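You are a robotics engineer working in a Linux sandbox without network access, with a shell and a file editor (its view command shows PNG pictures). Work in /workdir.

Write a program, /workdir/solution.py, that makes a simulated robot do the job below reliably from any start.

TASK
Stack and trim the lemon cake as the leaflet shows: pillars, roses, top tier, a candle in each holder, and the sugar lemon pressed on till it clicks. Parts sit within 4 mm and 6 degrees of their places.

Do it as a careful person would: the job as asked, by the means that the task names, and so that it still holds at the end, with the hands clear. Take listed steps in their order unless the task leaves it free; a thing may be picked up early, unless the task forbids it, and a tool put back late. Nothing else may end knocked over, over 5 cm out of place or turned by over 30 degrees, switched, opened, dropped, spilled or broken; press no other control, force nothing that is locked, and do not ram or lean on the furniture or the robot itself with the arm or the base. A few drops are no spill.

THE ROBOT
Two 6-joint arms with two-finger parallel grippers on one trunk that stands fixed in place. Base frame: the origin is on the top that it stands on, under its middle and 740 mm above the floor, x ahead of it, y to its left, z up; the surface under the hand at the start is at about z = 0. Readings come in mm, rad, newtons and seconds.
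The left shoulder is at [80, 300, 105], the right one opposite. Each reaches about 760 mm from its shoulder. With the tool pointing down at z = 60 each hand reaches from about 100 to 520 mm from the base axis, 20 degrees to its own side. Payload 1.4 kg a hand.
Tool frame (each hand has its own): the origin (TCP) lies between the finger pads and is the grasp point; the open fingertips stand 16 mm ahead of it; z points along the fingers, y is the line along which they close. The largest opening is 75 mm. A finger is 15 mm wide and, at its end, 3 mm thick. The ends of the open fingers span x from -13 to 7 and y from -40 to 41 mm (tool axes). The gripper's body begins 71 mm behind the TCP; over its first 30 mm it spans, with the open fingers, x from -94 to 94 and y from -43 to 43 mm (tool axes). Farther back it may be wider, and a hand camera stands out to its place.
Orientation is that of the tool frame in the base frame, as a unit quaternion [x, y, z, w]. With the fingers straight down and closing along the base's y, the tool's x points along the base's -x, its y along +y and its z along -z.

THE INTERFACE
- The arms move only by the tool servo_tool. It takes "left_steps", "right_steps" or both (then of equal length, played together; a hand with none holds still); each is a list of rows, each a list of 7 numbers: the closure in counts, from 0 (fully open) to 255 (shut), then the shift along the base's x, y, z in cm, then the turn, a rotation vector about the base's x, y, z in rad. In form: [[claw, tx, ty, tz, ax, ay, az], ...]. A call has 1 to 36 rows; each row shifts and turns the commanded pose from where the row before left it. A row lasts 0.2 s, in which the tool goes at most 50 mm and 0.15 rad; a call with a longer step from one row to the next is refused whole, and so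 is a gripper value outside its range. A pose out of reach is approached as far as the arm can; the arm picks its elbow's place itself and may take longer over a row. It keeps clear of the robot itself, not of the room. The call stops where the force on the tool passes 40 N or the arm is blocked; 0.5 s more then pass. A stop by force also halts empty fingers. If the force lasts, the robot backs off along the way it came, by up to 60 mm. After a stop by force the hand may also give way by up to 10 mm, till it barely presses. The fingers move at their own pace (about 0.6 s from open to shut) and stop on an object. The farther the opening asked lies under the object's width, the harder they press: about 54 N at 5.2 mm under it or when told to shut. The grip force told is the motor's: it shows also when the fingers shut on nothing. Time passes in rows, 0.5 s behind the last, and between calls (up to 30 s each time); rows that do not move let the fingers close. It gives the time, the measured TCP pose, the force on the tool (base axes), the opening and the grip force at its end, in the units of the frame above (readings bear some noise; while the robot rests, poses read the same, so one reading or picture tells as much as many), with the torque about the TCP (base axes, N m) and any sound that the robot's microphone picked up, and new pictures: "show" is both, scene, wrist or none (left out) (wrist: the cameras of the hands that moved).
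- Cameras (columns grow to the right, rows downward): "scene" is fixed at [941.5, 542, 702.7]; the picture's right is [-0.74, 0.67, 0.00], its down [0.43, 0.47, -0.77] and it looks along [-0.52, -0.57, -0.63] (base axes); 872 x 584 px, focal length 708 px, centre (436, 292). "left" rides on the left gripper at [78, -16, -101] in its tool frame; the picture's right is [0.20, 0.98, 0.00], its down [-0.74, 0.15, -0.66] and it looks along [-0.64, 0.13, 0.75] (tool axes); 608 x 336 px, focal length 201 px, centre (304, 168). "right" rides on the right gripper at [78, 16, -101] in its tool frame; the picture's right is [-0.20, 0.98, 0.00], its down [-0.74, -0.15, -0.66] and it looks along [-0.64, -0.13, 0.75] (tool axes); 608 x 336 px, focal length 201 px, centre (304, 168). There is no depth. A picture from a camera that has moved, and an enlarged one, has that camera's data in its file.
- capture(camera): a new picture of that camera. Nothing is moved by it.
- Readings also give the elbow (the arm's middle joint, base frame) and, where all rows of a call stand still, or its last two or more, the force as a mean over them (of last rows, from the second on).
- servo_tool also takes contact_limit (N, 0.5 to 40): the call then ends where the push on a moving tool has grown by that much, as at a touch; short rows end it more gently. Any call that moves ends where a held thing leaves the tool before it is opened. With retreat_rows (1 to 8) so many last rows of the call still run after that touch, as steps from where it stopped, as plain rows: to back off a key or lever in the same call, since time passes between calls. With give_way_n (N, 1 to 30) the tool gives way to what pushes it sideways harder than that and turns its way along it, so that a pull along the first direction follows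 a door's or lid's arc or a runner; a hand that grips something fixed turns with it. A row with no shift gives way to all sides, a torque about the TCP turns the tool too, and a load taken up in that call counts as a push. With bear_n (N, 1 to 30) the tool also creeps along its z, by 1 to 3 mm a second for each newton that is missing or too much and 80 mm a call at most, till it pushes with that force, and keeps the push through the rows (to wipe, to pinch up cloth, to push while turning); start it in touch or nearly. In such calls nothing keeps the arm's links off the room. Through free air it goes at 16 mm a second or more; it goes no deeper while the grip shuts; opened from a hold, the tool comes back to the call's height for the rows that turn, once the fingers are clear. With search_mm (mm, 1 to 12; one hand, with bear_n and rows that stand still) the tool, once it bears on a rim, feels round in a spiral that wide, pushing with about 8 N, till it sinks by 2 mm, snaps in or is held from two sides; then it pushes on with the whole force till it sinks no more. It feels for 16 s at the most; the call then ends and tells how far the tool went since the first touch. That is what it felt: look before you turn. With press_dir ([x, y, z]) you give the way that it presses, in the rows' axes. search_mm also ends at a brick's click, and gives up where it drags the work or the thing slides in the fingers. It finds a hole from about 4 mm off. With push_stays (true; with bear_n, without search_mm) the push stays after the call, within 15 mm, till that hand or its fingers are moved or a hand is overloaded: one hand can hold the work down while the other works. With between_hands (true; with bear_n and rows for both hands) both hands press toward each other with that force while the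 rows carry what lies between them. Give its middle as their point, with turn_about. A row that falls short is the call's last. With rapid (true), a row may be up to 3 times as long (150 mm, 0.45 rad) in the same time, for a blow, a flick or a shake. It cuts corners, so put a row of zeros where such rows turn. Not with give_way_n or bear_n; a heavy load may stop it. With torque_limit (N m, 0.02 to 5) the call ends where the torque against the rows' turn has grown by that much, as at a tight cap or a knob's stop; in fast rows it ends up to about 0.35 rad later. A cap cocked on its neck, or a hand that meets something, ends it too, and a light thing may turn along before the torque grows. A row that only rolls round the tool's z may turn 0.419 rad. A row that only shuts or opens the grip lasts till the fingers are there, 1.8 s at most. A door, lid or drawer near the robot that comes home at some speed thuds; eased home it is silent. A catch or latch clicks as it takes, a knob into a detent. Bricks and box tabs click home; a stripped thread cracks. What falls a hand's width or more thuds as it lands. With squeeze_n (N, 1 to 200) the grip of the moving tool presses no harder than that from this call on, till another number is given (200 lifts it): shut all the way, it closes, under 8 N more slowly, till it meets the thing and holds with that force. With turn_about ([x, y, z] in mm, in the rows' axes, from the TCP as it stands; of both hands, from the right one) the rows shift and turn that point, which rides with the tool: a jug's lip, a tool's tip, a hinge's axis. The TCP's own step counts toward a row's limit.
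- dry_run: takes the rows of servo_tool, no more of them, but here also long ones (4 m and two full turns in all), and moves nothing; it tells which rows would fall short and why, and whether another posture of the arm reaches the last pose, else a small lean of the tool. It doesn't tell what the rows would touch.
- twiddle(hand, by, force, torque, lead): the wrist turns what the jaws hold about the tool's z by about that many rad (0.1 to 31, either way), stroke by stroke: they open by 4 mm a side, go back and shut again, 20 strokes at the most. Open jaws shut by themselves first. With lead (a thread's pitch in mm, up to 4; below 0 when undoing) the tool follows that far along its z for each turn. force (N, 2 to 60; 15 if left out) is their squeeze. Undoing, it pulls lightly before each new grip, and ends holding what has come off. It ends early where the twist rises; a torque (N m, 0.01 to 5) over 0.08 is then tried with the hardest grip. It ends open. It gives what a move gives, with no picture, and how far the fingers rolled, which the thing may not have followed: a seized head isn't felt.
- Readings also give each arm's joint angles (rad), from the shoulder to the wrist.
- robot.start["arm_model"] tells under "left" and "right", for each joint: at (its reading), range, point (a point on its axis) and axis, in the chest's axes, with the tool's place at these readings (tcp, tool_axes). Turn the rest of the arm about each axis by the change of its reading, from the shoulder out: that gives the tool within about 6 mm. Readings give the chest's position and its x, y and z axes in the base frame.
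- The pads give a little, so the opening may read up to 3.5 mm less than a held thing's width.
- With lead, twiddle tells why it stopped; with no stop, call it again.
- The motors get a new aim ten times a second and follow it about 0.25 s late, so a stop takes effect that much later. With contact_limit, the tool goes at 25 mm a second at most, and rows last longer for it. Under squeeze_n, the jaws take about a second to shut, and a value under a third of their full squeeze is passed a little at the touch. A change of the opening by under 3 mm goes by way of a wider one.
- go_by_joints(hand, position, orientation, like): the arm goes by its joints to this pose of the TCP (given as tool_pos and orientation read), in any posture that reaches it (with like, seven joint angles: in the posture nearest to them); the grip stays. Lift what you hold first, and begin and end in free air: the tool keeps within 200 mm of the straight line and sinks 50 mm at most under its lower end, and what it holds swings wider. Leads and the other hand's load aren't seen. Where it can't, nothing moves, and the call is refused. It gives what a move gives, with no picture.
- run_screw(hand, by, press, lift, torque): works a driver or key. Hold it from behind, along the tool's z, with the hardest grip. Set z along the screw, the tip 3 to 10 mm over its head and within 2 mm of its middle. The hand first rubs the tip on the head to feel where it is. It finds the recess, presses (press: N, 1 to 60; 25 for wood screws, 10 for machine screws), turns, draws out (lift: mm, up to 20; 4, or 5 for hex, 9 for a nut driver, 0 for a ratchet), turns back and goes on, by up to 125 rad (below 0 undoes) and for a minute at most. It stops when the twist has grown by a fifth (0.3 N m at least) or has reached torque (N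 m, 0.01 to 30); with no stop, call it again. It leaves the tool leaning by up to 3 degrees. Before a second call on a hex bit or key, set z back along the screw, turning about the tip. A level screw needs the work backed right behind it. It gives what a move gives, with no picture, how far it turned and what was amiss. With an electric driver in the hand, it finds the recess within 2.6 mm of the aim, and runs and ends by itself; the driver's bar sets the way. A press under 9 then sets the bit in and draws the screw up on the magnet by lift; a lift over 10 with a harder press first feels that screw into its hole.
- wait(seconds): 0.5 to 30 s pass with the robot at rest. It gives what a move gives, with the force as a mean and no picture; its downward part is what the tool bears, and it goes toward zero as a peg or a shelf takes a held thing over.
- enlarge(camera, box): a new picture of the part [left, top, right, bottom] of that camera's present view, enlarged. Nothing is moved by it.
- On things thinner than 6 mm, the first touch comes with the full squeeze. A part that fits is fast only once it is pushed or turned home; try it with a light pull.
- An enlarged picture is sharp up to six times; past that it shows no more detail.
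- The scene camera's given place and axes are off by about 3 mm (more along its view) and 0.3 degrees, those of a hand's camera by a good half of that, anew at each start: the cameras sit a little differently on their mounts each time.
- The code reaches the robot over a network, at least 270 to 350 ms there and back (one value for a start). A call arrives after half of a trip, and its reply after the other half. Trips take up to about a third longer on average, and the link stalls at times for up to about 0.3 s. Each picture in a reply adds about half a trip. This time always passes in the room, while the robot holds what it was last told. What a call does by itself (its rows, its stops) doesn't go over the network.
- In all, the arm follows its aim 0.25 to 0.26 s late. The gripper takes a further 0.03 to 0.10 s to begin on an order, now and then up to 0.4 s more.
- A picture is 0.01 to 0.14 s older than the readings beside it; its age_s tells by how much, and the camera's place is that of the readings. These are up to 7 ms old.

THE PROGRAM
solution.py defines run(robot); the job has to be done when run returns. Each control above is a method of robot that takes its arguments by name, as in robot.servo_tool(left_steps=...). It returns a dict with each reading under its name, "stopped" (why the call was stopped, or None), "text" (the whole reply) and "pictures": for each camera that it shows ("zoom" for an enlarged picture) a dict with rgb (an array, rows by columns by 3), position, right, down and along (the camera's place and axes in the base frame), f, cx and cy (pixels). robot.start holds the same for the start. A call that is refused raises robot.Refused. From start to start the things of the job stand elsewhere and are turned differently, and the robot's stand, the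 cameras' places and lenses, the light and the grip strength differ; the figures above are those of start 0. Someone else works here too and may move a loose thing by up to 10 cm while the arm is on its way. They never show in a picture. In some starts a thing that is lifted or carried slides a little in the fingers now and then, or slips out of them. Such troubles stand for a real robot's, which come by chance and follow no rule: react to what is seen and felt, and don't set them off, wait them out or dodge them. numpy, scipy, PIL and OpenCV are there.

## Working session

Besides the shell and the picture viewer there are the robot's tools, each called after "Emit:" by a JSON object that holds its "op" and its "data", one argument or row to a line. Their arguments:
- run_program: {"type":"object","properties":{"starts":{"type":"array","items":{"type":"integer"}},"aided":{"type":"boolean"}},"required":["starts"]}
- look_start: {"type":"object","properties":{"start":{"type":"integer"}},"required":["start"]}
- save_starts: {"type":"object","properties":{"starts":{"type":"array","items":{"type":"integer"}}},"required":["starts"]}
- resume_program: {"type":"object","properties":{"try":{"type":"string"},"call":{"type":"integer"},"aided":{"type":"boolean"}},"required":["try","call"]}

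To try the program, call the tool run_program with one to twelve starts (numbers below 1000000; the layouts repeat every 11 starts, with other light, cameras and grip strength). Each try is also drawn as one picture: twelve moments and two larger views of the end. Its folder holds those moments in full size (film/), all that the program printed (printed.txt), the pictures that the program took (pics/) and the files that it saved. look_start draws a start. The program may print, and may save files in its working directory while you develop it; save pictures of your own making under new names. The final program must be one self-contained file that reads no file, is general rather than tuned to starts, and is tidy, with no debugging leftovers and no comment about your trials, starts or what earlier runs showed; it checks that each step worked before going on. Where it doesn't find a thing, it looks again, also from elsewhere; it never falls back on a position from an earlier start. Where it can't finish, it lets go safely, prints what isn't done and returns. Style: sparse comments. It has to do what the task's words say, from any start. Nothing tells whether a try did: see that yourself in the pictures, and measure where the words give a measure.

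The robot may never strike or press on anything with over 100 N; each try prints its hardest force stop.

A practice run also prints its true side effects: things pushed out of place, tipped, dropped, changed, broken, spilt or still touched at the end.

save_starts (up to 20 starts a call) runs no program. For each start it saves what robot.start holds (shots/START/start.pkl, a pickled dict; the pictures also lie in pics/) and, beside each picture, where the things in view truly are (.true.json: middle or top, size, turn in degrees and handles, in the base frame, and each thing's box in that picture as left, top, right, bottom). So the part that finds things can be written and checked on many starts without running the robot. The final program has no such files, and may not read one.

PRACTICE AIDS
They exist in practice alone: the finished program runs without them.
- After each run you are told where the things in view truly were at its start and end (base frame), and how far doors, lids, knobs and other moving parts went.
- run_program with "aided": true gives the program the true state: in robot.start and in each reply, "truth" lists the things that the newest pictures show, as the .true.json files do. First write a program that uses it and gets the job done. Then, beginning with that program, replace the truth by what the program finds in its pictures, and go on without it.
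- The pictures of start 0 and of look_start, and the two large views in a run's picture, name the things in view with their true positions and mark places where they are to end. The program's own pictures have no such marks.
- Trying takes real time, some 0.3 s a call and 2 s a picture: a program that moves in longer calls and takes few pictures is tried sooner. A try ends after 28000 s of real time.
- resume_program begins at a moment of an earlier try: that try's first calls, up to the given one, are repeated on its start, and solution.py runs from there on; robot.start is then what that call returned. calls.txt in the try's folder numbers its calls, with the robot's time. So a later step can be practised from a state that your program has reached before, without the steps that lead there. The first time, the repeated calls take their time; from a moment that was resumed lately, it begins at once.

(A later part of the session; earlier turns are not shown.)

```bash
cd /workdir && cat src/b_world.py
```

```text
# ---------------------------------------------------------------- pictures

HUES = {'yellow': (50, 10), 'wood': (31, 9), 'pink': (350, 26), 'teal': (162, 32), 'blue': (215, 24), 'green': (90, 30)}


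def likeness(colour, rgb):
    """How much pixels look like a colour, from 0 to 1."""
    hsv = cv2.cvtColor(np.float32(rgb).reshape(1, -1, 3) / 255, cv2.COLOR_RGB2HSV)[0].T.reshape((3,) + rgb.shape[:-1])
    if colour == 'white':
        return np.interp(hsv[1], [.2, .42, .7], [1, .25, .1]) * np.clip((hsv[2] - .15) / .2, 0, 1)
    middle, width = HUES[colour]
    off = (hsv[0] - middle + 180) % 360 - 180
    return np.exp(-(off / width) ** 4) * np.clip((hsv[1] - .15) / .12, 0, 1) * np.clip((hsv[2] - .04) / .08, 0, 1)


def project(picture, seen):
    """Pixels of points given in the camera's axes."""
    return picture['f'] * seen[..., :2] / np.maximum(seen[..., 2:], 1) + [picture['cx'] - .5, picture['cy'] - .5]


def sample(image, pixels):
    pixels = np.float32(pixels)
    return cv2.remap(image, pixels[..., 0], pixels[..., 1], cv2.INTER_LINEAR, borderMode=cv2.BORDER_REPLICATE)


def in_picture(picture, pixels, margin):
    return np.all((pixels > margin) & (pixels < np.array(picture['rgb'].shape[1::-1]) - margin - 1), axis=-1)


def outline(picture, piece, T):
    """Evenly spread points of a piece's outline, in the camera's axes, and their outward directions."""
    seen = apply(T, piece.points)
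    seen = seen[seen[:, 2] > 8]
    if len(seen) < 3:
        return None
    pixels = project(picture, seen)
    hull = cv2.convexHull(np.float32(pixels), returnPoints=False)[:, 0]
    after = np.roll(hull, -1)
    step = pixels[after] - pixels[hull]
    length = norm(step)
    ends = np.cumsum(length)
    spacing = np.clip(ends[-1] / 40, 3, 12)
    marks = np.arange(spacing / 2, min(ends[-1], 6e4), spacing)
    k = np.searchsorted(ends, marks)
    a, b = seen[hull[k]], seen[after[k]]
    t = (1 - (ends[k] - marks) / length[k])[:, None]
    t = t / b[:, 2:] / (t / b[:, 2:] + (1 - t) / a[:, 2:])
    return a + t * (b - a), step[k, ::-1] * [1, -1] / length[k, None], pixels.min(0), pixels.max(0)


def hidden_by(piece, T, seen):
    """Which of the points lie behind or inside a piece."""
    normals = piece.faces[:, :3] @ T[:3, :3].T
    offset = piece.faces[:, 3] - normals @ T[:3, 3]
    rate = seen @ normals.T
    cross = -offset / np.where(abs(rate) < 1e-9, 1e-9, rate)
    enter, leave = np.where(rate < 0, cross, 0).max(1), np.where(rate >= 0, cross, 9).min(1)
    return (enter < leave) & (enter < 1 - .2 / norm(seen))


def edge_profiles(picture, pixels, normals, colours, reach):
    """Per outline point, how well an edge of its colour fits at each step along its normal, and where exactly."""
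    image = cv2.GaussianBlur(np.float32(picture['rgb']), (0, 0), .8)
    steps = np.arange(-reach - 3, reach + 4.)
    line = pixels[:, None] + steps[:, None] * normals[:, None]
    rgb = sum(sample(image, line + k * normals[:, None, ::-1] * [1, -1]) for k in (-1, 0, 1)) / 3
    slope = norm(rgb[:, 4:-2] - rgb[:, 2:-4]) / 2
    before, after = np.roll(slope, 1, 1), np.roll(slope, -1, 1)
    peak = (slope >= before) & (slope > after) & in_picture(picture, line[:, 3:-3], 2)
    where = steps[3:-3] + np.clip((after - before) / (4 * slope - 2 * before - 2 * after + 1e-6), -.5, .5)
    fit = peak * slope ** 2 / (slope ** 2 + 20)
    for colour in set(colours):
        rows = colours == colour
        if colour == 'dark':
            light = rgb[rows].sum(-1) + 15
            fit[rows] *= np.clip(4 * (1 - light[:, :-6] / light[:, 6:]), 0, 1)
        else:
            like = likeness(colour, rgb[rows])
            fit[rows] *= like[:, :-6] * (1 - .7 * like[:, 6:])
    return fit, where


def best_shift(fit, A, rng):
    """The draw `a` of unit Gaussians whose outline shifts `A @ a` meet the most edges."""
    left, size, right = np.linalg.svd(A, full_matrices=False)
    keep = size > .3 * np.sqrt(len(A)) * min(1, size[0] / np.sqrt(len(A)) / 3)
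    B, reach = (left * size)[:, keep], fit.shape[1] // 2
    mean, spread = np.zeros(keep.sum()), 1.3 * np.eye(keep.sum())
    blur = max(1.2, norm(B).mean() / 4)
    gaps = np.subtract.outer(np.arange(fit.shape[1]), np.arange(fit.shape[1]))
    rows = np.arange(len(B)) * fit.shape[1]
    for stage in range(9):
        soft = np.minimum(fit @ np.exp(-.5 * (gaps / blur) ** 2), 1).ravel()
        draws = mean + rng.normal(size=(2500 if stage == 0 else 500, len(mean))) @ spread
        draws[0] = mean
        at = np.clip(np.rint(draws @ B.T).astype(int) + reach, 0, 2 * reach)
        score = soft[at + rows].mean(1) * 80 - .5 * (draws ** 2).sum(1)
        elite = draws[np.argsort(-score)[:40]]
        mean = elite[0]
        spread = (elite - elite.mean(0)) / np.sqrt(len(elite))
        spread = 1.2 * np.linalg.cholesky(spread.T @ spread + 1e-6 * np.eye(len(mean))).T
        blur = max(1.2, blur * .75)
    return mean @ right[keep]


# ---------------------------------------------------------------- the estimate

def six(shift, angle):
    return [shift] * 3 + [angle] * 3


ARM_DOUBT = [.004, .008, .008, .045, .015, .045] + [.018] * 4 + [.001]
WOBBLE = np.array(six(.7, .004))
WRIST_SHIFT = np.array([[255., 0, 0], [0, -166, 0], [0, -44, 0]])
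BACKLASH = .0023
GIVE = 1.


class World:
    """Where everything is: one Gaussian estimate, improved by the outlines in each picture."""

    def __init__(self, start):
        self.base = {h: np.array(start['arm_model'][h]['point'][0], float) * [1, 1, 0] for h in HANDS}
        doubts = {'scene': [3, 3, 7, .005, .005, .005], **{name: [1, 1, .01] for name in ('cake', 'tray', 'block', 'tier', 'lemon')}}
        for h in HANDS:
            doubts.update({('arm', h): ARM_DOUBT, ('foot', h): [4, 4, 2, .007, .007, .001], ('mount', h): six(1.5, .003), ('wobble', h): WOBBLE,
                           ('held', h): six(1, .01)})
        ends = np.cumsum([len(d) for d in doubts.values()])
        self.at = {key: slice(end - len(d), end) for (key, d), end in zip(doubts.items(), ends)}
        self.x, self.P = np.zeros(ends[-1]), np.diag(np.concatenate(list(doubts.values())) ** 2)
        self.rng = np.random.default_rng(0)
        self.q, self.width, self.slack = {}, {}, {h: 0. for h in HANDS}
        self.held = {}
        self.leaflet = None
        self.stock = {'pillar': [Slot('pillar', 'block', p, 30) for p in PILLAR_STOCK],
                      'rose': [Slot('rose', 'tray', p, 18) for p in ROSE_STOCK],
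                      'tier': [Slot('tier', 'block', TIER_STOCK, 12)],
                      'holder': [Slot('holder', 'tray', p, 18) for p in HOLDER_STOCK],
                      'candle': [Slot('candle', 'tray', p, 19) for p in CANDLE_STOCK],
                      'lemon': [Slot('lemon', 'block', LEMON_STOCK, 12)]}
        self.goal = {'pillar': [Slot('pillar', 'cake', p, 30) for p in PILLAR_HOLES],
                     'rose': [Slot('rose', 'cake', p, 18) for p in ROSE_HOLES],
                     'tier': [Slot('tier', 'cake', (66 + PILLAR_HEIGHT) * UP, TIER_PEG)],
                     'holder': [Slot('holder', 'tier', p, 18) for p in HOLDER_HOLES],
                     'candle': [Slot('candle', 'tier', p + CUP_FLOOR * UP, 13 - CUP_FLOOR) for p in HOLDER_HOLES],
                     'lemon': [Slot('lemon', 'tier', (TIER_TOP + POST_TOP) * UP, 11)]}
        self.read(start)

    def slots(self, kind=None):
        return [s for k in self.stock if kind in (None, k) for s in self.stock[k] + self.goal[k]]

    def reset(self, key, value, doubt):
        k = self.at[key]
        self.x[k], self.P[k], self.P[:, k] = value, 0, 0
        self.P[k, k] = np.diag(np.square(doubt))

    def loosen(self, key, doubt):
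        self.P[self.at[key], self.at[key]] += np.diag(np.square(doubt))

    def read(self, reply):
        for h in HANDS:
            axes = Rotation.from_quat(reply[h + '_orientation']).as_matrix()
            q = backward(self.base[h], frame(reply[h + '_tool_pos'], axes))
            step = q - self.q.get(h, q)
            self.q[h], self.width[h] = q, reply[h + '_grip_width']
            self.slack[h] = np.clip(self.slack[h] + step[0] / BACKLASH, -1, 1)
            k, kept = self.at['wobble', h], np.exp(-norm(step) / .6)
            self.x[k] *= kept
            self.P[k] *= kept
            self.P[:, k] *= kept
            self.loosen(('wobble', h), WOBBLE * np.sqrt(1 - kept ** 2))

    def bent(self, hand, q, x):
        """The true joint angles for those that the motors read."""
        e = x[..., self.at['arm', hand]]
        true = q + e[..., :6]
        true[..., 1:5] += e[..., 6:10] * weight_arms(q)
        true[..., 0] -= (BACKLASH + e[..., 10]) * self.slack[hand]
        return true

    def foot(self, hand, x):
        """Where the arm seems to stand: its readings are shifted so that the wrist's offsets hardly move the TCP."""
        wrist = x[..., self.at['arm', hand]][..., 3:6]
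        return frame(self.base[hand] + wrist @ WRIST_SHIFT) @ nudge(x[..., self.at['foot', hand]])

    def tool(self, hand, x=None, q=None):
        """The true tool frame, now or at other motor readings."""
        x = self.x if x is None else x
        q = self.q[hand] if q is None else q
        return self.foot(hand, x) @ forward(np.zeros(3), self.bent(hand, q, x)) @ nudge(x[..., self.at['wobble', hand]])

    def joints(self, hand, T):
        """The motor readings at which the tool truly stands at T."""
        wobble = nudge(self.x[self.at['wobble', hand]])
        q = true = backward(np.zeros(3), inverse(self.foot(hand, self.x)) @ T @ inverse(wobble))
        for _ in range(3):
            q = q + true - self.bent(hand, q, self.x)
        slack = np.clip(self.slack[hand] + (q[..., 0] - self.q[hand][0]) / .0015, -1, 1)
        q[..., 0] += BACKLASH * (slack - self.slack[hand])
        return q

    def lens(self, hand, x=None):
        """A hand's camera in its tool frame."""
        return camera_mount(hand) @ nudge((self.x if x is None else x)[..., self.at['mount', hand]])

    def camera(self, name, picture, x=None):
        x = self.x if x is None else x
        if name in HANDS:
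            return self.tool(name, x) @ self.lens(name, x)
        axes = np.array([picture['right'], picture['down'], picture['along']]).T
        return frame(picture['position'], axes) @ nudge(x[..., self.at['scene']])

    def in_hand(self, hand, x=None):
        """The held part in the tool frame."""
        x = self.x if x is None else x
        return self.lens(hand, x) @ self.held[hand][1] @ nudge(x[..., self.at['held', hand]])

    def take(self, hand, kind, grip, doubt):
        self.held[hand] = kind, inverse(self.lens(hand)) @ grip
        self.reset(('held', hand), 0, doubt)

    def pose(self, thing, x=None):
        """The frame of a carrier, of the part in a slot, of a hand's fingers or of what it holds."""
        x = self.x if x is None else x
        if isinstance(thing, Slot):
            T = self.pose(thing.carrier, x) @ thing.local
            return T @ planar(x[..., self.at[thing.kind]]) if thing.filled and thing.kind in self.at else T
        if thing == 'tier':
            return self.pose(self.goal['tier'][0] if self.goal['tier'][0].filled else self.stock['tier'][0], x)
        if thing in HANDS:
            return self.tool(thing, x)
        if thing == 'room':
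            return frame(np.zeros(x.shape[:-1] + (3,)))
        if thing == 'lemon':
            return self.pose(self.goal['lemon'][0] if self.goal['lemon'][0].filled else self.stock['lemon'][0], x)
        if isinstance(thing, tuple):
            return self.tool(thing[1], x) @ self.in_hand(thing[1], x)
        return planar(x[..., self.at[thing]])

    def belongs(self, thing, key):
        """Whether a thing is, or stands on, the one called `key`."""
        if isinstance(thing, Slot):
            holder = self.goal['tier'][0] if self.goal['tier'][0].filled else self.stock['tier'][0]
            return key in (thing, thing.kind, thing.carrier) or (thing.carrier == 'tier' and holder.carrier == key)
        return thing == key

    def share(self, seen, key):
        """The share of the outline of a thing, and of all on it, that a picture showed; and how much of it was in view."""
        found = np.array([seen[thing] for thing in seen if self.belongs(thing, key)] + [(0, 0)])
        return found[:, 0] @ found[:, 1] / max(1, found[:, 1].sum()), found[:, 1].sum()

    def arm_pieces(self, hand):
        """Rough hulls of an arm, for what it hides."""
        q = self.q[hand]
        joints = apply(frame(self.base[hand], turn(2, q[0])), np.array([SHOULDER, *links(q)[:3]]))
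        ball = np.vstack([ring(45, 6, 22), ring(45, 6, -22), [(0, 0, 50), (0, 0, -50)]])
        hulls = [np.vstack([a + ball, b + ball]) for a, b in zip(joints, joints[1:])]
        fingers = np.vstack([grid((-8, 8), (-45, 45), [18]), grid((-98, 12), (-60, 60), (-60, -170))])
        hulls += [apply(self.tool(hand), points) for points in (fingers, grid((0, 105), (-35, 35), (-95, -130)))]
        return [Piece(None, 1, points, points) for points in hulls]

    def things(self, camera=None):
        found = [(name, SHAPES[name]) for name in ('cake', 'tray', 'block')]
        found += [(slot, SHAPES[slot.kind]) for slot in self.slots() if slot.filled]
        if camera == 'scene':
            found.append(('room', self.arm_pieces('left') + self.arm_pieces('right')))
        if camera in HANDS:
            found.append((camera, finger_pieces(self.width[camera] + (GIVE if camera in self.held else 0))))
            if camera in self.held:
                found.append((('held', camera), SHAPES[self.held[camera][0]]))
        return found

    def outlines(self, name, picture, x, things, clip=True):
        """The outline points that a camera should see, each with its thing and piece."""
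        view = inverse(self.camera(name, picture, x))
        drawn = []
        for index, (thing, pieces) in enumerate(things):
            T = view @ self.pose(thing, x)
            for piece in pieces:
                line = outline(picture, piece, T)
                if line and (not clip or np.all(line[3] > 0) and np.all(line[2] < picture['rgb'].shape[1::-1])):
                    drawn.append((index, piece, T, line))
        if not drawn:
            return None
        owner = np.concatenate([np.full(len(d[3][0]), k) for k, d in enumerate(drawn)])
        seen, normals = (np.vstack([d[3][k] for d in drawn]) for k in (0, 1))
        pixels = project(picture, seen)
        colours = np.array([d[1].colour or '' for d in drawn])[owner]
        keep = in_picture(picture, pixels, 3 if clip else -300) & (colours != '')
        inner = seen - np.c_[normals, np.zeros(len(seen))] * seen[:, 2:] / picture['f']
        for k, (_, piece, T, (_, _, low, high)) in enumerate(drawn):
            near = keep & (owner != k) & np.all((pixels > low - 2) & (pixels < high + 2), axis=1)
            if piece.faces is not None and near.any():
                flat = np.array([d[1].faces is None for d in drawn])[owner[near]]
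                keep[near] = ~hidden_by(piece, T, np.where(flat[:, None], seen[near], (seen[near] + inner[near]) / 2))
        if keep.sum() < 12:
            return None
        owner = owner[keep]
        thing, slop, size = np.array([(d[0], d[1].slop, d[1].size) for d in drawn])[owner].T
        return dict(seen=seen[keep], pixels=pixels[keep], normals=normals[keep], colours=colours[keep], owner=owner,
                    thing=thing.astype(int), slop=slop, size=size)

    def sensitivity(self, name, picture, x, root, things, lines):
        """How far each outline point moves along its normal for each column of `root`."""
        states = np.vstack([x, x + 1e-3 * root.T])
        views = inverse(self.camera(name, picture, states))
        seen, normals = lines['seen'], lines['normals']
        pull = picture['f'] * np.c_[normals, -(normals * seen[:, :2]).sum(1) / seen[:, 2]] / seen[:, 2:]
        A = np.zeros((len(seen), root.shape[1]))
        for index in np.unique(lines['thing']):
            rows = lines['thing'] == index
            T = views @ self.pose(things[index][0], states)
            change = (T[1:] - T[0]) @ inverse(T[0]) * 1e3
            A[rows] = np.einsum('ni,sij,nj->ns', pull[rows], change[:, :3], np.c_[seen[rows], np.ones(rows.sum())])
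        return A

    def observe(self, name, picture, only=None, search=True):
        """Fits the outlines to a picture; tells for each thing the share of its outline found, and its size."""
        if name in HANDS:
            self.loosen(('wobble', name), six(.15, .001))
        things = self.things(name)
        doubt = np.sqrt(np.diag(self.P))
        values, vectors = np.linalg.eigh(self.P / np.outer(doubt, doubt))
        root = doubt[:, None] * vectors * np.sqrt(np.maximum(values, 1e-12))
        a = np.zeros(len(self.x))
        for sweep in range(0 if search else 1, 4):
            x = self.x + root @ a
            lines = self.outlines(name, picture, x, things)
            if lines is None:
                return {}
            A = self.sensitivity(name, picture, x, root, things, lines)
            slop = np.hypot(.3, lines['slop'] * picture['f'] / lines['seen'][:, 2])
            reach = int(np.clip(4 * np.percentile(norm(A), 90), 8, 150)) if sweep == 0 else 10
            fit, where = edge_profiles(picture, lines['pixels'], lines['normals'], lines['colours'], reach)
            fit *= np.array([only is None or self.belongs(thing, only) for thing, _ in things])[lines['thing'], None]
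            counts = np.bincount(lines['owner'])[lines['owner']]
            if sweep == 0:
                riding = np.array([isinstance(thing, tuple) for thing, _ in things])[lines['thing']]
                fingers = np.array([thing in HANDS for thing, _ in things])[lines['thing']]
                free = np.eye(len(a))
                for rows in (fingers, ~riding & ~fingers, riding):
                    rows = np.flatnonzero(rows & (fit.max(1) > 0))
                    if len(rows) > 10:
                        rows = self.rng.permutation(rows)[:300]
                        ahead = np.rint(A[rows] @ a).astype(int)
                        moved = fit[rows[:, None], np.clip(np.arange(fit.shape[1]) + ahead[:, None], 0, 2 * reach)]
                        a = a + free @ best_shift(moved, A[rows] @ free, self.rng)
                        known = A[rows] @ free / np.sqrt(len(rows)) * 3
                        free = free @ np.linalg.inv(np.linalg.cholesky(np.eye(len(a)) + known.T @ known)).T
                continue
            start = a
            for width in ((4, 3, 2), (2, 1.5, 1), (1, 1))[sweep - 1]:
                gate = np.hypot(width, 1.5 * slop)
                match = fit * np.exp(-.5 * ((where - (A @ (a - start))[:, None]) / gate[:, None]) ** 2)
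                best = match.argmax(1)
                rows = np.arange(len(best))
                target, found = where[rows, best] + A @ start, match[rows, best]
                weight = found / (found + .25) * np.minimum(1, 8 / counts) / slop ** 2
                information = np.eye(len(a)) + A.T @ (weight[:, None] * A)
                a = np.linalg.solve(information, A.T @ (weight * target))
        self.x = self.x + root @ a
        self.P = root @ np.linalg.solve(information, root.T)
        self.last = lines, things, target - A @ a, found, norm(a)
        return {things[k][0]: ((found[lines['thing'] == k] > .1).mean(), (lines['thing'] == k).sum())
                for k in np.unique(lines['thing'])}
```

```bash
cd /workdir && cat src/c_survey.py
```

```text
# ---------------------------------------------------------------- finding things

LEAFLET_SIZE = 420., 297.
LEAFLET_DRAWINGS = [(-154, 216, 40, 30, 1), (100, 43, 34, 34, 1), (-103, 27, 28, 21, 1), (-103, 58, 14, 12, 1),
                    (150, 235, 12, 9, 1), (150, 198, 24, 18, .4), (50, 207, 31, 21, .4), (-52, 207, 29, 20, .4),
                    (49, 108, 20, 15, .4), (-52, 113, 23, 20, .4), (-153, 101, 27, 9, .4)]
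LEAFLET_AXES = frame([0, 0, 3], np.array([[0, 1, 0], [-.5, 0, .866], [.866, 0, .5]]).T)


def colour_maps(picture):
    rgb = cv2.GaussianBlur(picture['rgb'], (0, 0), .7)
    maps = {colour: likeness(colour, rgb) for colour in (*HUES, 'white')}
    around = cv2.morphologyEx(rgb[..., 0], cv2.MORPH_CLOSE, np.ones((41, 41), np.uint8))
    maps['dark'] = np.clip(3 * (.85 - rgb[..., 0] / (around + 1.)), 0, 1)
    return {colour: np.float32(m) for colour, m in maps.items()}


def find_leaflet(world, picture, guess=None):
    """The leaflet's place and turn from the pattern of its yellow drawings, and how well that fits."""
    points = grid(np.arange(-204, 205, 7), np.arange(8, 290, 7), [0])
    pattern = np.max([depth * np.clip(.5 + b / 6 * (1 - norm((points[:, :2] - (u, v)) / (a, b))), 0, 1)
                      for u, v, a, b, depth in LEAFLET_DRAWINGS], 0)
    pattern = (pattern - pattern.mean()) / norm(pattern - pattern.mean())
    rgb = np.float32(picture['rgb'])
    yellow = np.clip(((rgb[..., 0] + rgb[..., 1]) / 2 - rgb[..., 2]) / (rgb.max(-1) + 20) - .2, 0, .3)
    yellow = cv2.GaussianBlur(yellow * np.float32(likeness('yellow', rgb)), (0, 0), 1.5)
    view = inverse(world.camera('scene', picture))
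    best = np.array([280., 0, 0]) if guess is None else guess
    for size, count in ((12, 11), (4, 3), (1.3, 3)):
        steps = np.arange(-count, count + 1) * size
        places = best + grid(steps, steps, steps[abs(steps) <= 5 * size] / 130)
        seen = sample(yellow, project(picture, apply(view @ planar(places) @ LEAFLET_AXES, points)))
        seen -= seen.mean(1, keepdims=True)
        scores = seen @ pattern / (norm(seen) + 1e-6)
        best = places[scores.argmax()]
    return best, scores.max()


def sweep_place(world, name, picture, key, span, step, turns):
    """Tries a thing on a grid of places and turns around its estimate; keeps the one whose colours fit best."""
    things = world.things(name)
    own = np.array([world.belongs(thing, key) for thing, _ in things])
    alone = [things[k] for k in np.flatnonzero(own)]
    maps, camera = colour_maps(picture), world.camera(name, picture)
    steps = np.arange(-int(span / step), int(span / step) + 1) * step
    shifts = grid(steps, steps, [0])
    parent = world.pose(key)[:3, :3] @ turn(2, -world.x[world.at[key]][2])
    moves = (shifts @ parent.T @ camera[:3, :3]).astype(np.float32)
    best = -1, None
    for angle in turns:
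        x = world.x.copy()
        x[world.at[key]] += 0, 0, angle
        lines = world.outlines(name, picture, x, alone, clip=False)
        if lines is None:
            continue
        counts = np.bincount(lines['owner'])[lines['owner']]
        chosen = np.argsort(world.rng.exponential(size=len(counts)) * counts ** .3)
        chosen = chosen[lines['size'][chosen] > .7 * step][:200 if len(shifts) > 900 else 500]
        seen, size = lines['seen'][chosen], lines['size'][chosen, None]
        out = np.c_[lines['normals'][chosen], np.zeros(len(seen))]
        inner, outer = (project(picture, np.float32(seen + out * depth) + moves[:, None])
                        for depth in (-np.minimum(.8 * step, .7 * size), .8 * step))
        scores = np.zeros(len(shifts))
        for colour in set(lines['colours'][chosen]):
            cols = lines['colours'][chosen] == colour
            hit = sample(maps[colour], inner[:, cols]) * (1 - .8 * sample(maps[colour], outer[:, cols]))
            scores += (hit * in_picture(picture, inner[:, cols], 1)).sum(1) / len(seen)
        if scores.max() > best[0]:
            best = scores.max(), x[world.at[key]] + shifts[scores.argmax()]
    if best[1] is not None:
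        world.x[world.at[key]] = best[1]
    return best[0]


def zoom_box(picture, pixels, most):
    """The smallest box of the picture's shape around some pixels, enlarged `most` times at most."""
    size = np.array(picture['rgb'].shape[1::-1], float)
    low, high = np.clip([pixels.min(0), pixels.max(0)], 0, size)
    half = size / 2 * np.clip(((high - low) / size).max(), 1 / most, 1)
    middle = np.clip((low + high) / 2, half, size - half)
    return [int(round(v)) for v in (*(middle - half), *(middle + half))]
```

```bash
cd /workdir && cat src/d_plan.py
```

```text
# ---------------------------------------------------------------- planning

class Kind:
    """How a kind of part is handled: grasped `height` above its seat, `depth` ahead of the TCP."""

    def __init__(self, width, height, depth, tip, squeeze):
        self.width, self.height, self.depth, self.tip, self.squeeze = width, height, depth, tip, squeeze

    def grip(self, pitch):
        """The part in the tool frame."""
        axes = aimed(0 * pitch, pitch)
        return inverse(frame(self.height * UP - self.depth * axes[..., 2], axes))


KINDS = {'pillar': Kind(21, 42, 4, -30, 30), 'rose': Kind(23.5, 12, 8, -18, 25), 'holder': Kind(16, 11.5, 9, -18, 25),
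         'candle': Kind(8, 48, 6, 0, 25), 'tier': Kind(14, TIER_TOP + 17, 6, -TIER_PEG, 200),
         'lemon': Kind(30, 20, 4, 0, 40)}
PITCHES = np.radians(np.arange(-50, 81, 5))
HEADINGS = np.radians(np.arange(0, 360, 5))
PICK_GAP, DROP_GAP = 9, 6


def hand_points(hand, width, fine=True):
    """Points on the fingers, and on the gripper's body and camera, in the tool frame."""
    fingers = []
    for z in np.r_[np.arange(16, -30, -4 if fine else -15), np.arange(-30, -67, -7 if fine else -18)]:
        back, thick = np.interp(z, [-60, -40, 16], [-92, -56, -6]), np.interp(z, [-56, -10, 16], [23, 7.5, 3])
        xs = np.linspace(back, 7, int((7 - back) / ((5 if z > -30 else 12) if fine else 25)) + 2)
        ys = np.linspace(0, thick, int(thick / 6) + 2) + width / 2
        fingers += [grid(xs, np.outer([-1, 1], ys[[0, -1]]).ravel(), [z]), grid([7], np.outer([-1, 1], ys[1:-1]).ravel(), [z])]
    cube = apply(camera_mount(hand), grid((-13, 0, 13), (-13, 0, 13), (-26, -13, 1)))
    body = [grid((-94, -45, 8), np.linspace(-45, 45, 11 if fine else 5), (-68, -88)), cube if fine else cube[::2],
            np.linspace([-15, 0, -104], cube.mean(0) + [0, 0, 6], 14 if fine else 6), ring(38, 8, -135) - [44, 0, 0]]
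    return np.vstack([f.reshape(-1, 3) for f in fingers]), np.vstack(body)


def part_points(kind):
    drums = [p.drum for p in SHAPES[kind] if hasattr(p, 'drum')]
    return np.vstack([ring(r, 16 if r > 30 else 4, z) for r, low, high in drums for z in (low, high)])


class Planner:
    """Chooses grasps and ways that keep the arms clear of everything on the table."""

    def __init__(self, world):
        self.world = world

    def obstacles(self, without=None):
        """Upright drums (x, y, radius, top, broad) and boards, leaving out what the fingers are to grasp."""
        world, drums = self.world, []
        for thing, pieces in world.things():
            x, y, z = world.pose(thing)[:3, 3]
            sizes = [p.drum for p in pieces if hasattr(p, 'drum') and (thing is not without or p.drum[0] > 30)]
            drums += [(x, y, r, z + top, r > 30) for r, _, top in sizes
                      if not any(R >= r and T >= top and (R, T) != (r, top) for R, _, T in sizes)]
        boards = [(inverse(world.pose(name)), box) for name, box in BOARDS.items()]
        beyond = BOARDS['block'][0, 0] - 60
        boards.append((boards[1][0], np.array([[beyond - 300, -300, 0], [beyond, 300, 90]])))
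        return np.array(drums, np.float32), boards

    @staticmethod
    def room(points, obstacles, allowance=0.):
        """The least distance of each set of points from the things; `allowance` is added over broad tops."""
        drums, boards = obstacles
        points = np.float32(points)
        x, y, z = np.moveaxis(points, -1, 0).copy()
        least = z.min(-1)
        low, high = np.array([x.min(), y.min(), z.min()]) - 40, np.array([x.max(), y.max()]) + 40

        def gap(aside, above):
            return (np.hypot(np.maximum(aside, 0), np.maximum(above, 0)) + np.minimum(np.maximum(aside, above), 0)).min(-1)
        for cx, cy, radius, top, broad in drums:
            if top > low[2] and low[0] - radius < cx < high[0] + radius and low[1] - radius < cy < high[1] + radius:
                least = np.minimum(least, gap(np.hypot(x - cx, y - cy) - radius, z - top) + allowance * broad)
        for T, box in boards:
            if box[1, 2] > low[2]:
                u, v = (abs(T[k, 0] * x + T[k, 1] * y + T[k, 3] - box[:, k].mean()) - np.ptp(box[:, k]) / 2 for k in (0, 1))
                least = np.minimum(least, gap(np.maximum(u, v), z - box[1, 2]) + allowance)
        return least

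    def leaflet_room(self, hand, tools, points):
        """The least distance of the arm, and of some points, from the leaflet."""
        q = backward(self.world.base[hand], tools)
        elbow, wrist, centre, _ = links(q)
        t = np.linspace(0, 1, 14)[:, None]
        bones = [SHOULDER + t * (elbow - SHOULDER)[..., None, :], elbow[..., None, :] + t[::2] * (wrist - elbow)[..., None, :],
                 np.stack([wrist, centre], -2)]
        radii = np.r_[np.interp(t[:, 0], [.62, .76, 1], [27, 38, 42]), np.full(7, 35), 45, 45, np.zeros(points.shape[-2])]
        arm = apply(frame(self.world.base[hand], turn(2, q[..., 0])), np.concatenate(bones, -2))
        local = apply(inverse(planar(self.world.leaflet) @ LEAFLET_AXES), np.concatenate([arm, points], -2))
        half = np.array([*LEAFLET_SIZE, 0]) / 2
        return (norm(np.maximum(abs(local - half * [0, 1, 0]) - half, 0)) - radii).min(-1)

    @staticmethod
    def joint_cost(q):
        margin = np.minimum(q - JOINT_LOW, JOINT_HIGH - q)
        return np.where(margin.min(-1) < .02, np.inf, (np.maximum(0, 1 - margin / .2) ** 2).sum(-1) * 4)

    def stations(self, hand, slot, grips, width, obstacles):
        """The cost of working at a slot, for each grip and heading."""
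        world = self.world
        tools = world.pose(slot) @ frame([0, 0, 0], turn(2, HEADINGS)) @ inverse(grips)[:, None]
        tools = raised(tools.reshape(-1, 1, 4, 4), np.array([0, .5, 1]) * (slot.depth + 6))
        q = world.joints(hand, tools)
        cost = self.joint_cost(q).max(1) + .3 * (q[:, 0, 4:] ** 2).sum(1)
        ok = np.isfinite(cost)
        if ok.any():
            fingers, body = (apply(tools[ok], p) for p in hand_points(hand, width))
            clear = np.minimum(self.room(fingers, obstacles, 7), self.room(body, obstacles) - 3).min(1)
            leaflet = self.leaflet_room(hand, tools[ok], body[..., ::3, :]).min(1)
            cost[ok] += np.where(clear < 0, np.inf, np.maximum(0, 9 - clear) ** 2 / 4)
            cost[ok] += np.maximum(0, 14 - leaflet) ** 2 / 25
        return cost.reshape(len(grips), -1)

    def table(self, hand, slot, gap):
        kind = KINDS[slot.kind]
        cost = self.stations(hand, slot, kind.grip(PITCHES), kind.width + gap, self.obstacles(slot))
        degrees = np.degrees(PITCHES)[:, None]
        return cost + (np.maximum(0, degrees - 38) / 22) ** 2 + np.minimum(4, (np.maximum(0, 25 - degrees) / 12) ** 2)

    def leg(self, source, target, picks, drops):
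        """The cheapest (cost, pitch, heading at the source) for one carry, from the tables of its two ends."""
        if source.kind == 'tier':
            quarter = len(HEADINGS) // 4
            drops = np.tile(drops.reshape(len(PITCHES), 4, quarter).min(1), 4)
        else:
            drops = drops.min(1, keepdims=True)
        total = picks + drops
        i, j = np.unravel_index(total.argmin(), total.shape)
        return total[i, j], PITCHES[i], HEADINGS[j]

    def route(self, sources, target, spare):
        """The first carry (hand, source, slot, pitch, heading) of the best way to fill `target`.

        Where no direct carry is good, the part is set down in a spare slot and grasped anew from there.
        """
        tables = {}

        def best(hand, source, slot):
            for key in ((hand, source, PICK_GAP), (hand, slot, DROP_GAP)):
                if key not in tables:
                    tables[key] = self.table(*key)
            cost, pitch, heading = self.leg(source, slot, tables[hand, source, PICK_GAP], tables[hand, slot, DROP_GAP])
            return cost, hand, source, slot, pitch, heading

        def cheapest(starts, slot):
            return min((best(hand, source, slot) for hand in HANDS for source in starts), key=lambda leg: leg[0])
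        choice = cheapest(sources, target)
        for via in spare:
            if choice[0] > 7:
                first = cheapest(sources, via)
                cost = first[0] + cheapest([via], target)[0] + 5
                if cost < choice[0]:
                    choice = (cost,) + first[1:]
        return choice

    def clearance(self, hand, q, width, obstacles, fine=False):
        """Distances from the things and from the leaflet, for motor readings q, with what the hand holds."""
        world = self.world
        tools = world.tool(hand, q=q)
        fingers, body = hand_points(hand, width, fine)
        if hand in world.held:
            fingers = np.vstack([fingers, apply(world.in_hand(hand), part_points(world.held[hand][0]))])
        points = apply(tools, np.vstack([fingers, body]))
        return self.room(points, obstacles), self.leaflet_room(hand, tools, points[..., ::4, :])

    def lookout(self, hand, low, width, obstacles):
        """Motor readings well clear above the tool frame `low`, with a free straight way down to it."""
        world = self.world
        ahead = low[:3, 1] @ turn(2, np.pi / 2)
        options = grid((25, 40, 55, 70, 85), (-15, 0, 20, 45), (-.2, 0, .2, .4))
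        tilts = Rotation.from_rotvec(-options[:, 2:] * low[:3, 1]).as_matrix()
        q = world.joints(hand, frame(low[:3, 3] + options[:, :1] * UP - options[:, 1:2] * ahead, tilts @ low[:3, :3]))
        start = world.joints(hand, low)
        t = np.linspace(.1, 1, 8)
        clear, leaflet = self.clearance(hand, start + t[:, None] * (q - start)[:, None], width, obstacles, True)
        cost = (np.maximum(0, 6 + 6 * t - clear) ** 2).max(1) / 2 + np.maximum(0, 28 - clear[:, -1]) ** 2 / 60
        cost += (np.maximum(0, 14 - leaflet) ** 2).max(1) / 25 + self.joint_cost(q) + abs(options) @ [.01, .015, 2]
        return q[cost.argmin()] if np.isfinite(cost.min()) else start

    def viewpoint(self, hand, point):
        """Motor readings, well clear of everything, at which a hand's camera has a point in view."""
        world = self.world
        out = point - world.base[hand]
        options = grid(np.arange(-3, 4) * .25, np.arange(-2, 3) * .25, (-40, 0, 40, 80))
        heading, pitch = np.arctan2(out[1], out[0]) + options[:, 0], .35 + options[:, 1]
        axes, sight = aimed(heading, pitch), aimed(heading, pitch + .35)[..., 2]
        q = world.joints(hand, frame(point - (280 + options[:, 2:]) * sight - axes @ camera_mount(hand)[:3, 3], axes))
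        clear, leaflet = self.clearance(hand, q, 40, self.obstacles())
        cost = self.joint_cost(q) + np.maximum(0, 50 - np.minimum(clear, leaflet)) / 5 + abs(options) @ [1, 2, .01]
        return q[cost.argmin()]

    def way(self, hand, goal, width):
        """Motor readings to pass through on the way to `goal`."""
        world, obstacles = self.world, self.obstacles()
        start = world.q[hand]
        t = np.linspace(0, 1, 28)
        blend = np.array([np.interp(t, [0, .3, .7, 1], row) for row in np.eye(4)]).T
        ends = self.clearance(hand, np.array([start, goal]), width, obstacles)
        wanted = [np.minimum(want, np.minimum(end[0] + 80 * t, end[1] + 80 * (1 - t)) - 1) for end, want in zip(ends, (25, 20))]
        mean = start + np.outer([.3, .7], goal - start)
        spread, count = np.tile([.15, .25, .25, .3, .2, .2], (2, 1)), 1
        for _ in range(7):
            vias = np.clip(mean + spread * world.rng.normal(size=(count, 2, 6)), JOINT_LOW + .05, JOINT_HIGH - .05)
            vias[0] = mean
            corners = np.concatenate([np.tile(start, (count, 1, 1)), vias, np.tile(goal, (count, 1, 1))], 1)
            found = self.clearance(hand, blend @ corners, width, obstacles)
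            lack = np.maximum(0, np.maximum(wanted[0] - found[0], wanted[1] - found[1]))
            order = np.argsort(lack.max(1) + lack.mean(1) + 6 * norm(np.diff(corners, axis=1) * [1, 1, 1, .6, .4, .3]).sum(1))
            if count == 1 and lack.max() < 3:
                break
            mean = vias[order[0]]
            if count > 1:
                spread = .3 * spread + .7 * np.sqrt(((vias[order[:8]] - mean) ** 2).mean(0))
            count = 60
        self.lack = lack[order[0]].max()
        return [*mean, goal]
```

```bash
cd /workdir && cat src/e_job.py
```

```text
# ---------------------------------------------------------------- moving

PLAY = np.array([2.4, 5.2, 4.8, 4.4, 4.2, 2.8]) / 1000
PARKED = {'left': np.array([.75, .05, 1.45, 1.2, 0, 0]), 'right': np.array([-.75, .05, 1.45, 1.2, 0, 0])}
FAST, STEADY, SLOW = 32., 12., 5.


class Arm:
    """Moves one arm by its joints, allowing for their sag and for the play that friction gives them."""

    def __init__(self, robot, world, hand):
        self.robot, self.world, self.hand = robot, world, hand
        self.aim = forward(world.base[hand], world.q[hand])
        self.sag = np.zeros(6)
        self.opening = world.width[hand]
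        self.reply = robot.start

    def send(self, rows, **options):
        world, hand = self.world, self.hand
        claw = float(np.clip(255 * (1 - self.opening / 75), 0, 255))
        self.reply = self.robot.servo_tool(**{hand + '_steps': [[claw, *map(float, row)] for row in rows]}, **options)
        world.read(self.reply)
        if self.reply['stopped'] or 'out of reach' in self.reply['text']:
            self.aim, self.sag = forward(world.base[hand], world.q[hand]), np.zeros(6)
            return False
        return True

    def grip(self, opening, **options):
        self.opening = opening
        self.send([np.zeros(6)], **options)

    def move(self, path, speed, learn=1.):
        """Goes through motor readings at `speed` mm a row; `learn` is how much of the miss counts as sag."""
        base = self.world.base[self.hand]
        corners = np.array([self.world.q[self.hand], *path])
        dense = np.vstack([corners[:1]] + [np.linspace(a, b, 13)[1:] for a, b in zip(corners, corners[1:])])
        T = forward(base, dense)
        turns = norm(rotvec(T[1:, :3, :3] @ np.swapaxes(T[:-1, :3, :3], 1, 2)))
        length = np.r_[0, np.cumsum(np.maximum(norm(np.diff(T[:, :3, 3], axis=0)), 300 * turns) + 1e-6)]
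        count = int(length[-1] / speed) + 1
        pace = np.ones(count) if count < 3 else np.r_[.4, np.ones(count - 1), .6, .25]
        marks = np.cumsum(pace) / pace.sum() * length[-1]
        rows, before, side = [], corners[0], 0
        for q in np.array([np.interp(marks, length, column) for column in dense.T]).T:
            side, before = np.clip(side + (q - before) / .005, -1, 1), q
            aim = forward(base, np.clip(q + self.sag + PLAY * side, JOINT_LOW - [0, 1, .15, -.005, -.005, -.005], JOINT_HIGH - .005))
            row = np.r_[(aim - self.aim)[:3, 3] / 10, rotvec(aim[:3, :3] @ self.aim[:3, :3].T)]
            parts = int(max(norm(row[:3]) / 4.9, norm(row[3:]) / .145)) + 1
            rows, self.aim = rows + [row / parts] * parts, aim
        if not all(self.send(rows[k:k + 36]) for k in range(0, len(rows), 36)):
            return False
        self.sag += learn * (corners[-1] - self.world.q[self.hand])
        return True

    def miss(self, T, point):
        """How far a point of the tool stands from where it would with the tool at T."""
        return (apply(self.world.tool(self.hand), point[None]) - apply(T, point[None]))[0]

    def settle(self, T, within, point=np.zeros(3), tries=4, speed=STEADY):
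        for _ in range(tries):
            if norm(self.miss(T, point) * [1, 1, .7]) < within:
                break
            if not self.move([self.world.joints(self.hand, T)], speed, .4):
                break
        return norm(self.miss(T, point))

    def straight(self, T, speed, learn):
        """Goes to T along a straight line."""
        now = self.world.tool(self.hand)
        t = np.linspace(0, 1, 5)[1:, None]
        turns = Rotation.from_rotvec(t * rotvec(T[:3, :3] @ now[:3, :3].T)).as_matrix()
        line = frame(now[:3, 3] + t * (T - now)[:3, 3], turns @ now[:3, :3])
        return self.move(self.world.joints(self.hand, line), speed, learn)


# ---------------------------------------------------------------- the job

class Moved(Trouble):
    """A thing is no longer where it was seen."""


class Job:
    def __init__(self, robot):
        self.robot, self.world = robot, World(robot.start)
        self.planner = Planner(self.world)
        self.arms = {hand: Arm(robot, self.world, hand) for hand in HANDS}
        self.wide = dict(robot.start['pictures'])

    def note(self, *words):
        pass

    # looking

    def zoom(self, name, points, most):
        pixels = project(self.wide[name], apply(inverse(self.world.camera(name, self.wide[name])), points))
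        return self.robot.enlarge(camera=name, box=zoom_box(self.wide[name], pixels, most))['pictures']['zoom']

    def scene(self):
        self.wide['scene'] = self.robot.capture(camera='scene')['pictures']['scene']
        return self.wide['scene']

    def extent(self, key):
        if key in BOARDS:
            return apply(self.world.pose(key), grid(*(BOARDS[key] + [[-15, -15, 0], [15, 15, 50]]).T))
        radius, height = {'cake': (115, 130), 'tier': (75, 85), 'lemon': (60, 40)}[key]
        return apply(self.world.pose(key), np.vstack([ring(radius, 8, 0), ring(radius / 2, 8, height)]))

    def pin_down(self, key, turns):
        """Refines a roughly known place in an enlarged scene picture; tells whether the thing is there."""
        world = self.world
        picture = self.zoom('scene', self.extent(key), 5)
        sweep_place(world, 'scene', picture, key, 15, 3, turns)
        sweep_place(world, 'scene', picture, key, 3, 1, np.radians([-2, -1, 0, 1, 2]) if len(turns) > 1 else turns)
        world.reset(key, world.x[world.at[key]].copy(), [30, 30, .3 if len(turns) > 1 else .01])
        saved = world.x.copy(), world.P.copy()
        share, amount = world.share(world.observe('scene', picture, key, False), key)
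        self.note('pin', key, share, amount, world.x[world.at[key]])
        if share > .6 and amount > 25:
            return True
        world.x, world.P = saved
        return False

    def survey(self):
        world, picture = self.world, self.scene()
        tens = np.radians(np.arange(-40, 41, 10))
        middles = {'cake': (450, 0), 'tray': (480, 320), 'block': (420, -260)}
        for key, middle in middles.items():
            world.reset(key, (*middle, np.pi / 2), [30, 30, .3])
        for key in middles:
            sweep_place(world, 'scene', picture, key, 260, 10, [0] if key == 'cake' else tens)
        world.leaflet = find_leaflet(world, picture)[0]
        for key, most, step in (('cake', 90, 4), ('tray', 10, 2), ('block', 10, 2), ('tier', 45, 3), ('lemon', 0, 1)):
            if not self.pin_down(key, np.radians(np.arange(-most, most + 1, step))):
                raise Trouble(f'the {key} was not found')

    def root(self, slot):
        return 'cake' if slot.carrier == 'tier' else slot.carrier

    def look(self, hand, slot, radius=45):
        """Looks at a slot with a hand's camera and improves the estimate."""
        world = self.world
        T = world.pose(slot)
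        if slot.kind == 'tier':
            radius = 95
        points = [apply(T, ring(radius, 8, -55 if slot is world.goal['tier'][0] else 0)), apply(T, np.array([[0, 0, KINDS[slot.kind].height + 10.]])),
                  apply(world.tool(hand), grid([7], (-22, 22), (16, -10)))]
        picture = self.zoom(hand, np.vstack(points), 3.2)
        key, held = self.root(slot), ('held', hand)
        saved = world.x.copy(), world.P.copy()
        for attempt in range(3):
            seen = world.observe(hand, picture)
            there, amount = world.share(seen, key)
            grasped, visible = world.share(seen, held)
            grasped = grasped if visible > 40 else 1
            self.note('look', hand, there, amount, grasped, visible)
            if (there > .6 or amount < 25) and grasped > .45:
                return seen
            world.x, world.P = saved[0].copy(), saved[1].copy()
            if there <= .6:
                world.loosen(('wobble', hand), six(2 + 2 * attempt, .01))
            if grasped <= .45:
                world.loosen(held, np.array([2, 2, 4, .06, .06, .01]) * (1 + attempt))
        world.x, world.P = saved
        raise Trouble(f'the {slot.kind} or the {key} is not seen where it should be')

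    # moving about

    def travel(self, hand, goal, opening=None):
        arm = self.arms[hand]
        if opening is not None:
            arm.opening = opening
        width = max(self.world.width[hand], arm.opening)
        path = self.planner.way(hand, goal, width)
        self.note('travel', hand, self.planner.lack)
        if not arm.move(path, FAST, .7):
            raise Trouble(f'the {hand} arm was stopped on its way')

    def park(self, hand):
        if norm(self.world.q[hand] - PARKED[hand]) > .1:
            self.travel(hand, PARKED[hand])

    def approach(self, hand, slot, low, opening):
        """Brings a hand to a lookout above the tool frame `low`."""
        self.park(HANDS[hand == 'left'])
        width = self.world.width[hand] if opening is None else opening
        self.travel(hand, self.planner.lookout(hand, low, width, self.planner.obstacles(slot)), opening)

    def withdraw(self, hand, without=None):
        arm = self.arms[hand]
        goal = self.planner.lookout(hand, self.world.tool(hand), self.world.width[hand], self.planner.obstacles(without))
        arm.move([goal], STEADY, .7)

    def get_bearings(self, hand):
        """Two first looks from high up, which tell how the arm and its camera are off."""
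        world = self.world
        self.park(HANDS[hand == 'left'])
        for key in ('tray' if hand == 'left' else 'block', 'cake'):
            extent = self.extent(key)
            self.travel(hand, self.planner.viewpoint(hand, extent.mean(0)), 40)
            picture = self.zoom(hand, np.vstack([extent, apply(world.tool(hand), grid([7], (-30, 30), (16, -15)))]), 2)
            share = world.share(world.observe(hand, picture), key)
            self.note('bearings', hand, key, share)
            if share[0] < .6:
                raise Trouble(f'the {hand} camera does not see the {key}')

    # picking and placing

    def pick(self, hand, slot, pitch, heading):
        world, arm, kind = self.world, self.arms[hand], KINDS[slot.kind]

        def grasp(height=0.):
            return raised(world.pose(slot) @ planar([0, 0, heading]) @ inverse(kind.grip(pitch)), height)
        self.approach(hand, slot, grasp(slot.depth + 6), kind.width + PICK_GAP)
        self.look(hand, slot, 60)
        arm.move([world.joints(hand, grasp(slot.depth + 6))], STEADY, .5)
        self.look(hand, slot)
        arm.settle(grasp(slot.depth + 6), 1.5)
        arm.straight(grasp(1), STEADY, .5)
        left = arm.settle(grasp(), .9, tries=3)
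        self.note('at grasp', arm.miss(grasp(), np.zeros(3)))
        if left > 4:
            raise Trouble(f'the fingers did not get down to the {slot.kind}')
        arm.grip(0, squeeze_n=kind.squeeze)
        if abs(world.width[hand] - kind.width + 1.5) > 3:
            raise Trouble(f'the grasp missed the {slot.kind}')
        self.look(hand, slot)
        grip = inverse(world.tool(hand)) @ world.pose(slot)
        self.note('grasped', world.width[hand], (grip @ [0, 0, kind.height, 1])[:3], grip[1, 2])
        grip = nudge(np.r_[0, 0, 0, np.cross(grip[:3, 2], [0, -1, 0]) * grip[1, 2]]) @ grip
        grip[1, 3] = 0
        world.take(hand, slot.kind, grip, [.6, .6, .6, .015, .015, .02 if slot.kind == 'tier' else .001])
        slot.filled = False
        self.bare_sag = arm.sag.copy()
        top = raised(world.tool(hand), slot.depth + 6)
        arm.straight(top, SLOW, .7)
        if arm.miss(top, np.zeros(3))[2] < -3:
            arm.settle(top, 3, tries=3)
        self.note('lifted', arm.miss(top, np.zeros(3)), world.width[hand], arm.reply[hand + '_ft_force'])
        self.withdraw(hand)

    def place(self, hand, slot):
        world, arm, kind = self.world, self.arms[hand], KINDS[slot.kind]
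        costs = self.planner.stations(hand, slot, world.in_hand(hand)[None], kind.width + DROP_GAP, self.planner.obstacles())[0]
        if slot.kind == 'tier':
            costs[np.arange(len(costs)) % (len(costs) // 4) > 0] = np.inf
        if not np.isfinite(costs.min()):
            raise Trouble(f'there is no room to set the {slot.kind} down')
        heading = HEADINGS[costs.argmin()]
        self.note('place', costs.min())

        def seat(height=0.):
            return raised(world.pose(slot) @ planar([0, 0, heading]) @ inverse(world.in_hand(hand)), height)

        def tip():
            return (world.in_hand(hand) @ [0, 0, kind.tip, 1])[:3]
        self.approach(hand, slot, seat(slot.depth + 6), None)
        self.look(hand, slot, 60)
        arm.move([world.joints(hand, seat(slot.depth + 9))], STEADY, .5)
        for attempt in range(4):
            for look in range(5):
                self.look(hand, slot)
                miss = arm.miss(seat(slot.depth + 3.5), tip())
                self.note('hover', miss)
                if norm(miss[:2]) < .8 and abs(miss[2]) < 2:
                    break
                arm.settle(seat(slot.depth + 3.5), .5, tip(), 3)
            entered = seat(slot.depth - 6)
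            arm.straight(entered, SLOW, 0)
            if arm.miss(entered, tip())[2] > 2:
                arm.straight(raised(entered, -2), SLOW, 0)
            self.note('entered', arm.miss(entered, tip()), arm.reply[hand + '_ft_force'])
            if arm.miss(entered, tip())[2] < 3:
                break
            self.look(hand, slot)
            arm.straight(seat(slot.depth + 5), SLOW, 0)
            world.loosen(('held', hand), [1.5, 1.5, 2, .03, .03, .001])
        else:
            raise Trouble(f'the {slot.kind} does not go in')
        if slot.kind == 'tier':
            arm.sag = self.bare_sag
        for push in (0, 3, 6):
            arm.straight(seat(-push), SLOW, 0)
            self.note('seated', arm.miss(seat(), tip()), arm.reply[hand + '_ft_force'])
            if arm.miss(seat(), tip())[2] < 1.5:
                break
        if slot.kind == 'lemon':
            self.press(hand, seat())
        self.look(hand, slot)
        arm.grip(kind.width + DROP_GAP)
        del world.held[hand]
        slot.filled = True
        if slot.kind in world.at:
            world.reset(slot.kind, 0, [.6, .6, .015])
        arm.straight(raised(seat_tool := world.tool(hand), slot.depth / 2 + 10), STEADY, .5)
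        self.withdraw(hand)
        seen = self.look(hand, slot)
        self.note('placed', seen.get(slot))

    def press(self, hand, seat):
        arm = self.arms[hand]
        for push in range(4, 30, 4):
            arm.straight(raised(seat, -push), SLOW, 0)
            self.note('press', push, arm.miss(seat, np.zeros(3)), arm.reply[hand + '_ft_force'], arm.reply['text'][-200:])
            if 'click' in arm.reply['text']:
                break
        arm.straight(seat, SLOW, 0)

    def fill(self, kind):
        """Fills all places of one kind, the ones that are hardest to get at first."""
        world = self.world
        side = world.base['right' if world.stock[kind][0].carrier == 'block' else 'left']
        goals = sorted(world.goal[kind], key=lambda slot: -norm(world.pose(slot)[:2, 3] - side[:2] * [1, .4]))
        for index, goal in enumerate(goals):
            later = goals[index + 1:]
            while not goal.filled:
                waiting = [slot for slot in later if slot.filled]
                cost, hand, source, slot, pitch, heading = self.planner.route(
                    waiting or [slot for slot in world.stock[kind] if slot.filled], goal, [] if waiting else later)
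                self.note('ROUTE', kind, hand, cost, np.degrees(pitch), source, slot)
                if not np.isfinite(cost):
                    raise Trouble(f'no way was found to bring the {kind} to its place')
                self.pick(hand, source, pitch, heading)
                self.place(hand, slot)

    def run(self):
        for hand, arm in self.arms.items():
            up = raised(self.world.tool(hand), 90)
            arm.move([self.world.joints(hand, up), PARKED[hand]], FAST, .7)
        self.survey()
        for hand in HANDS:
            self.get_bearings(hand)
        self.park('right')
        self.world.leaflet = find_leaflet(self.world, self.scene())[0]
        self.note('leaflet', self.world.leaflet)
        for kind in self.world.goal:
            self.fill(kind)
        for hand in HANDS:
            self.park(hand)


def run(robot):
    try:
        Job(robot).run()
    except Trouble as trouble:
        print('Not finished:', trouble)
```

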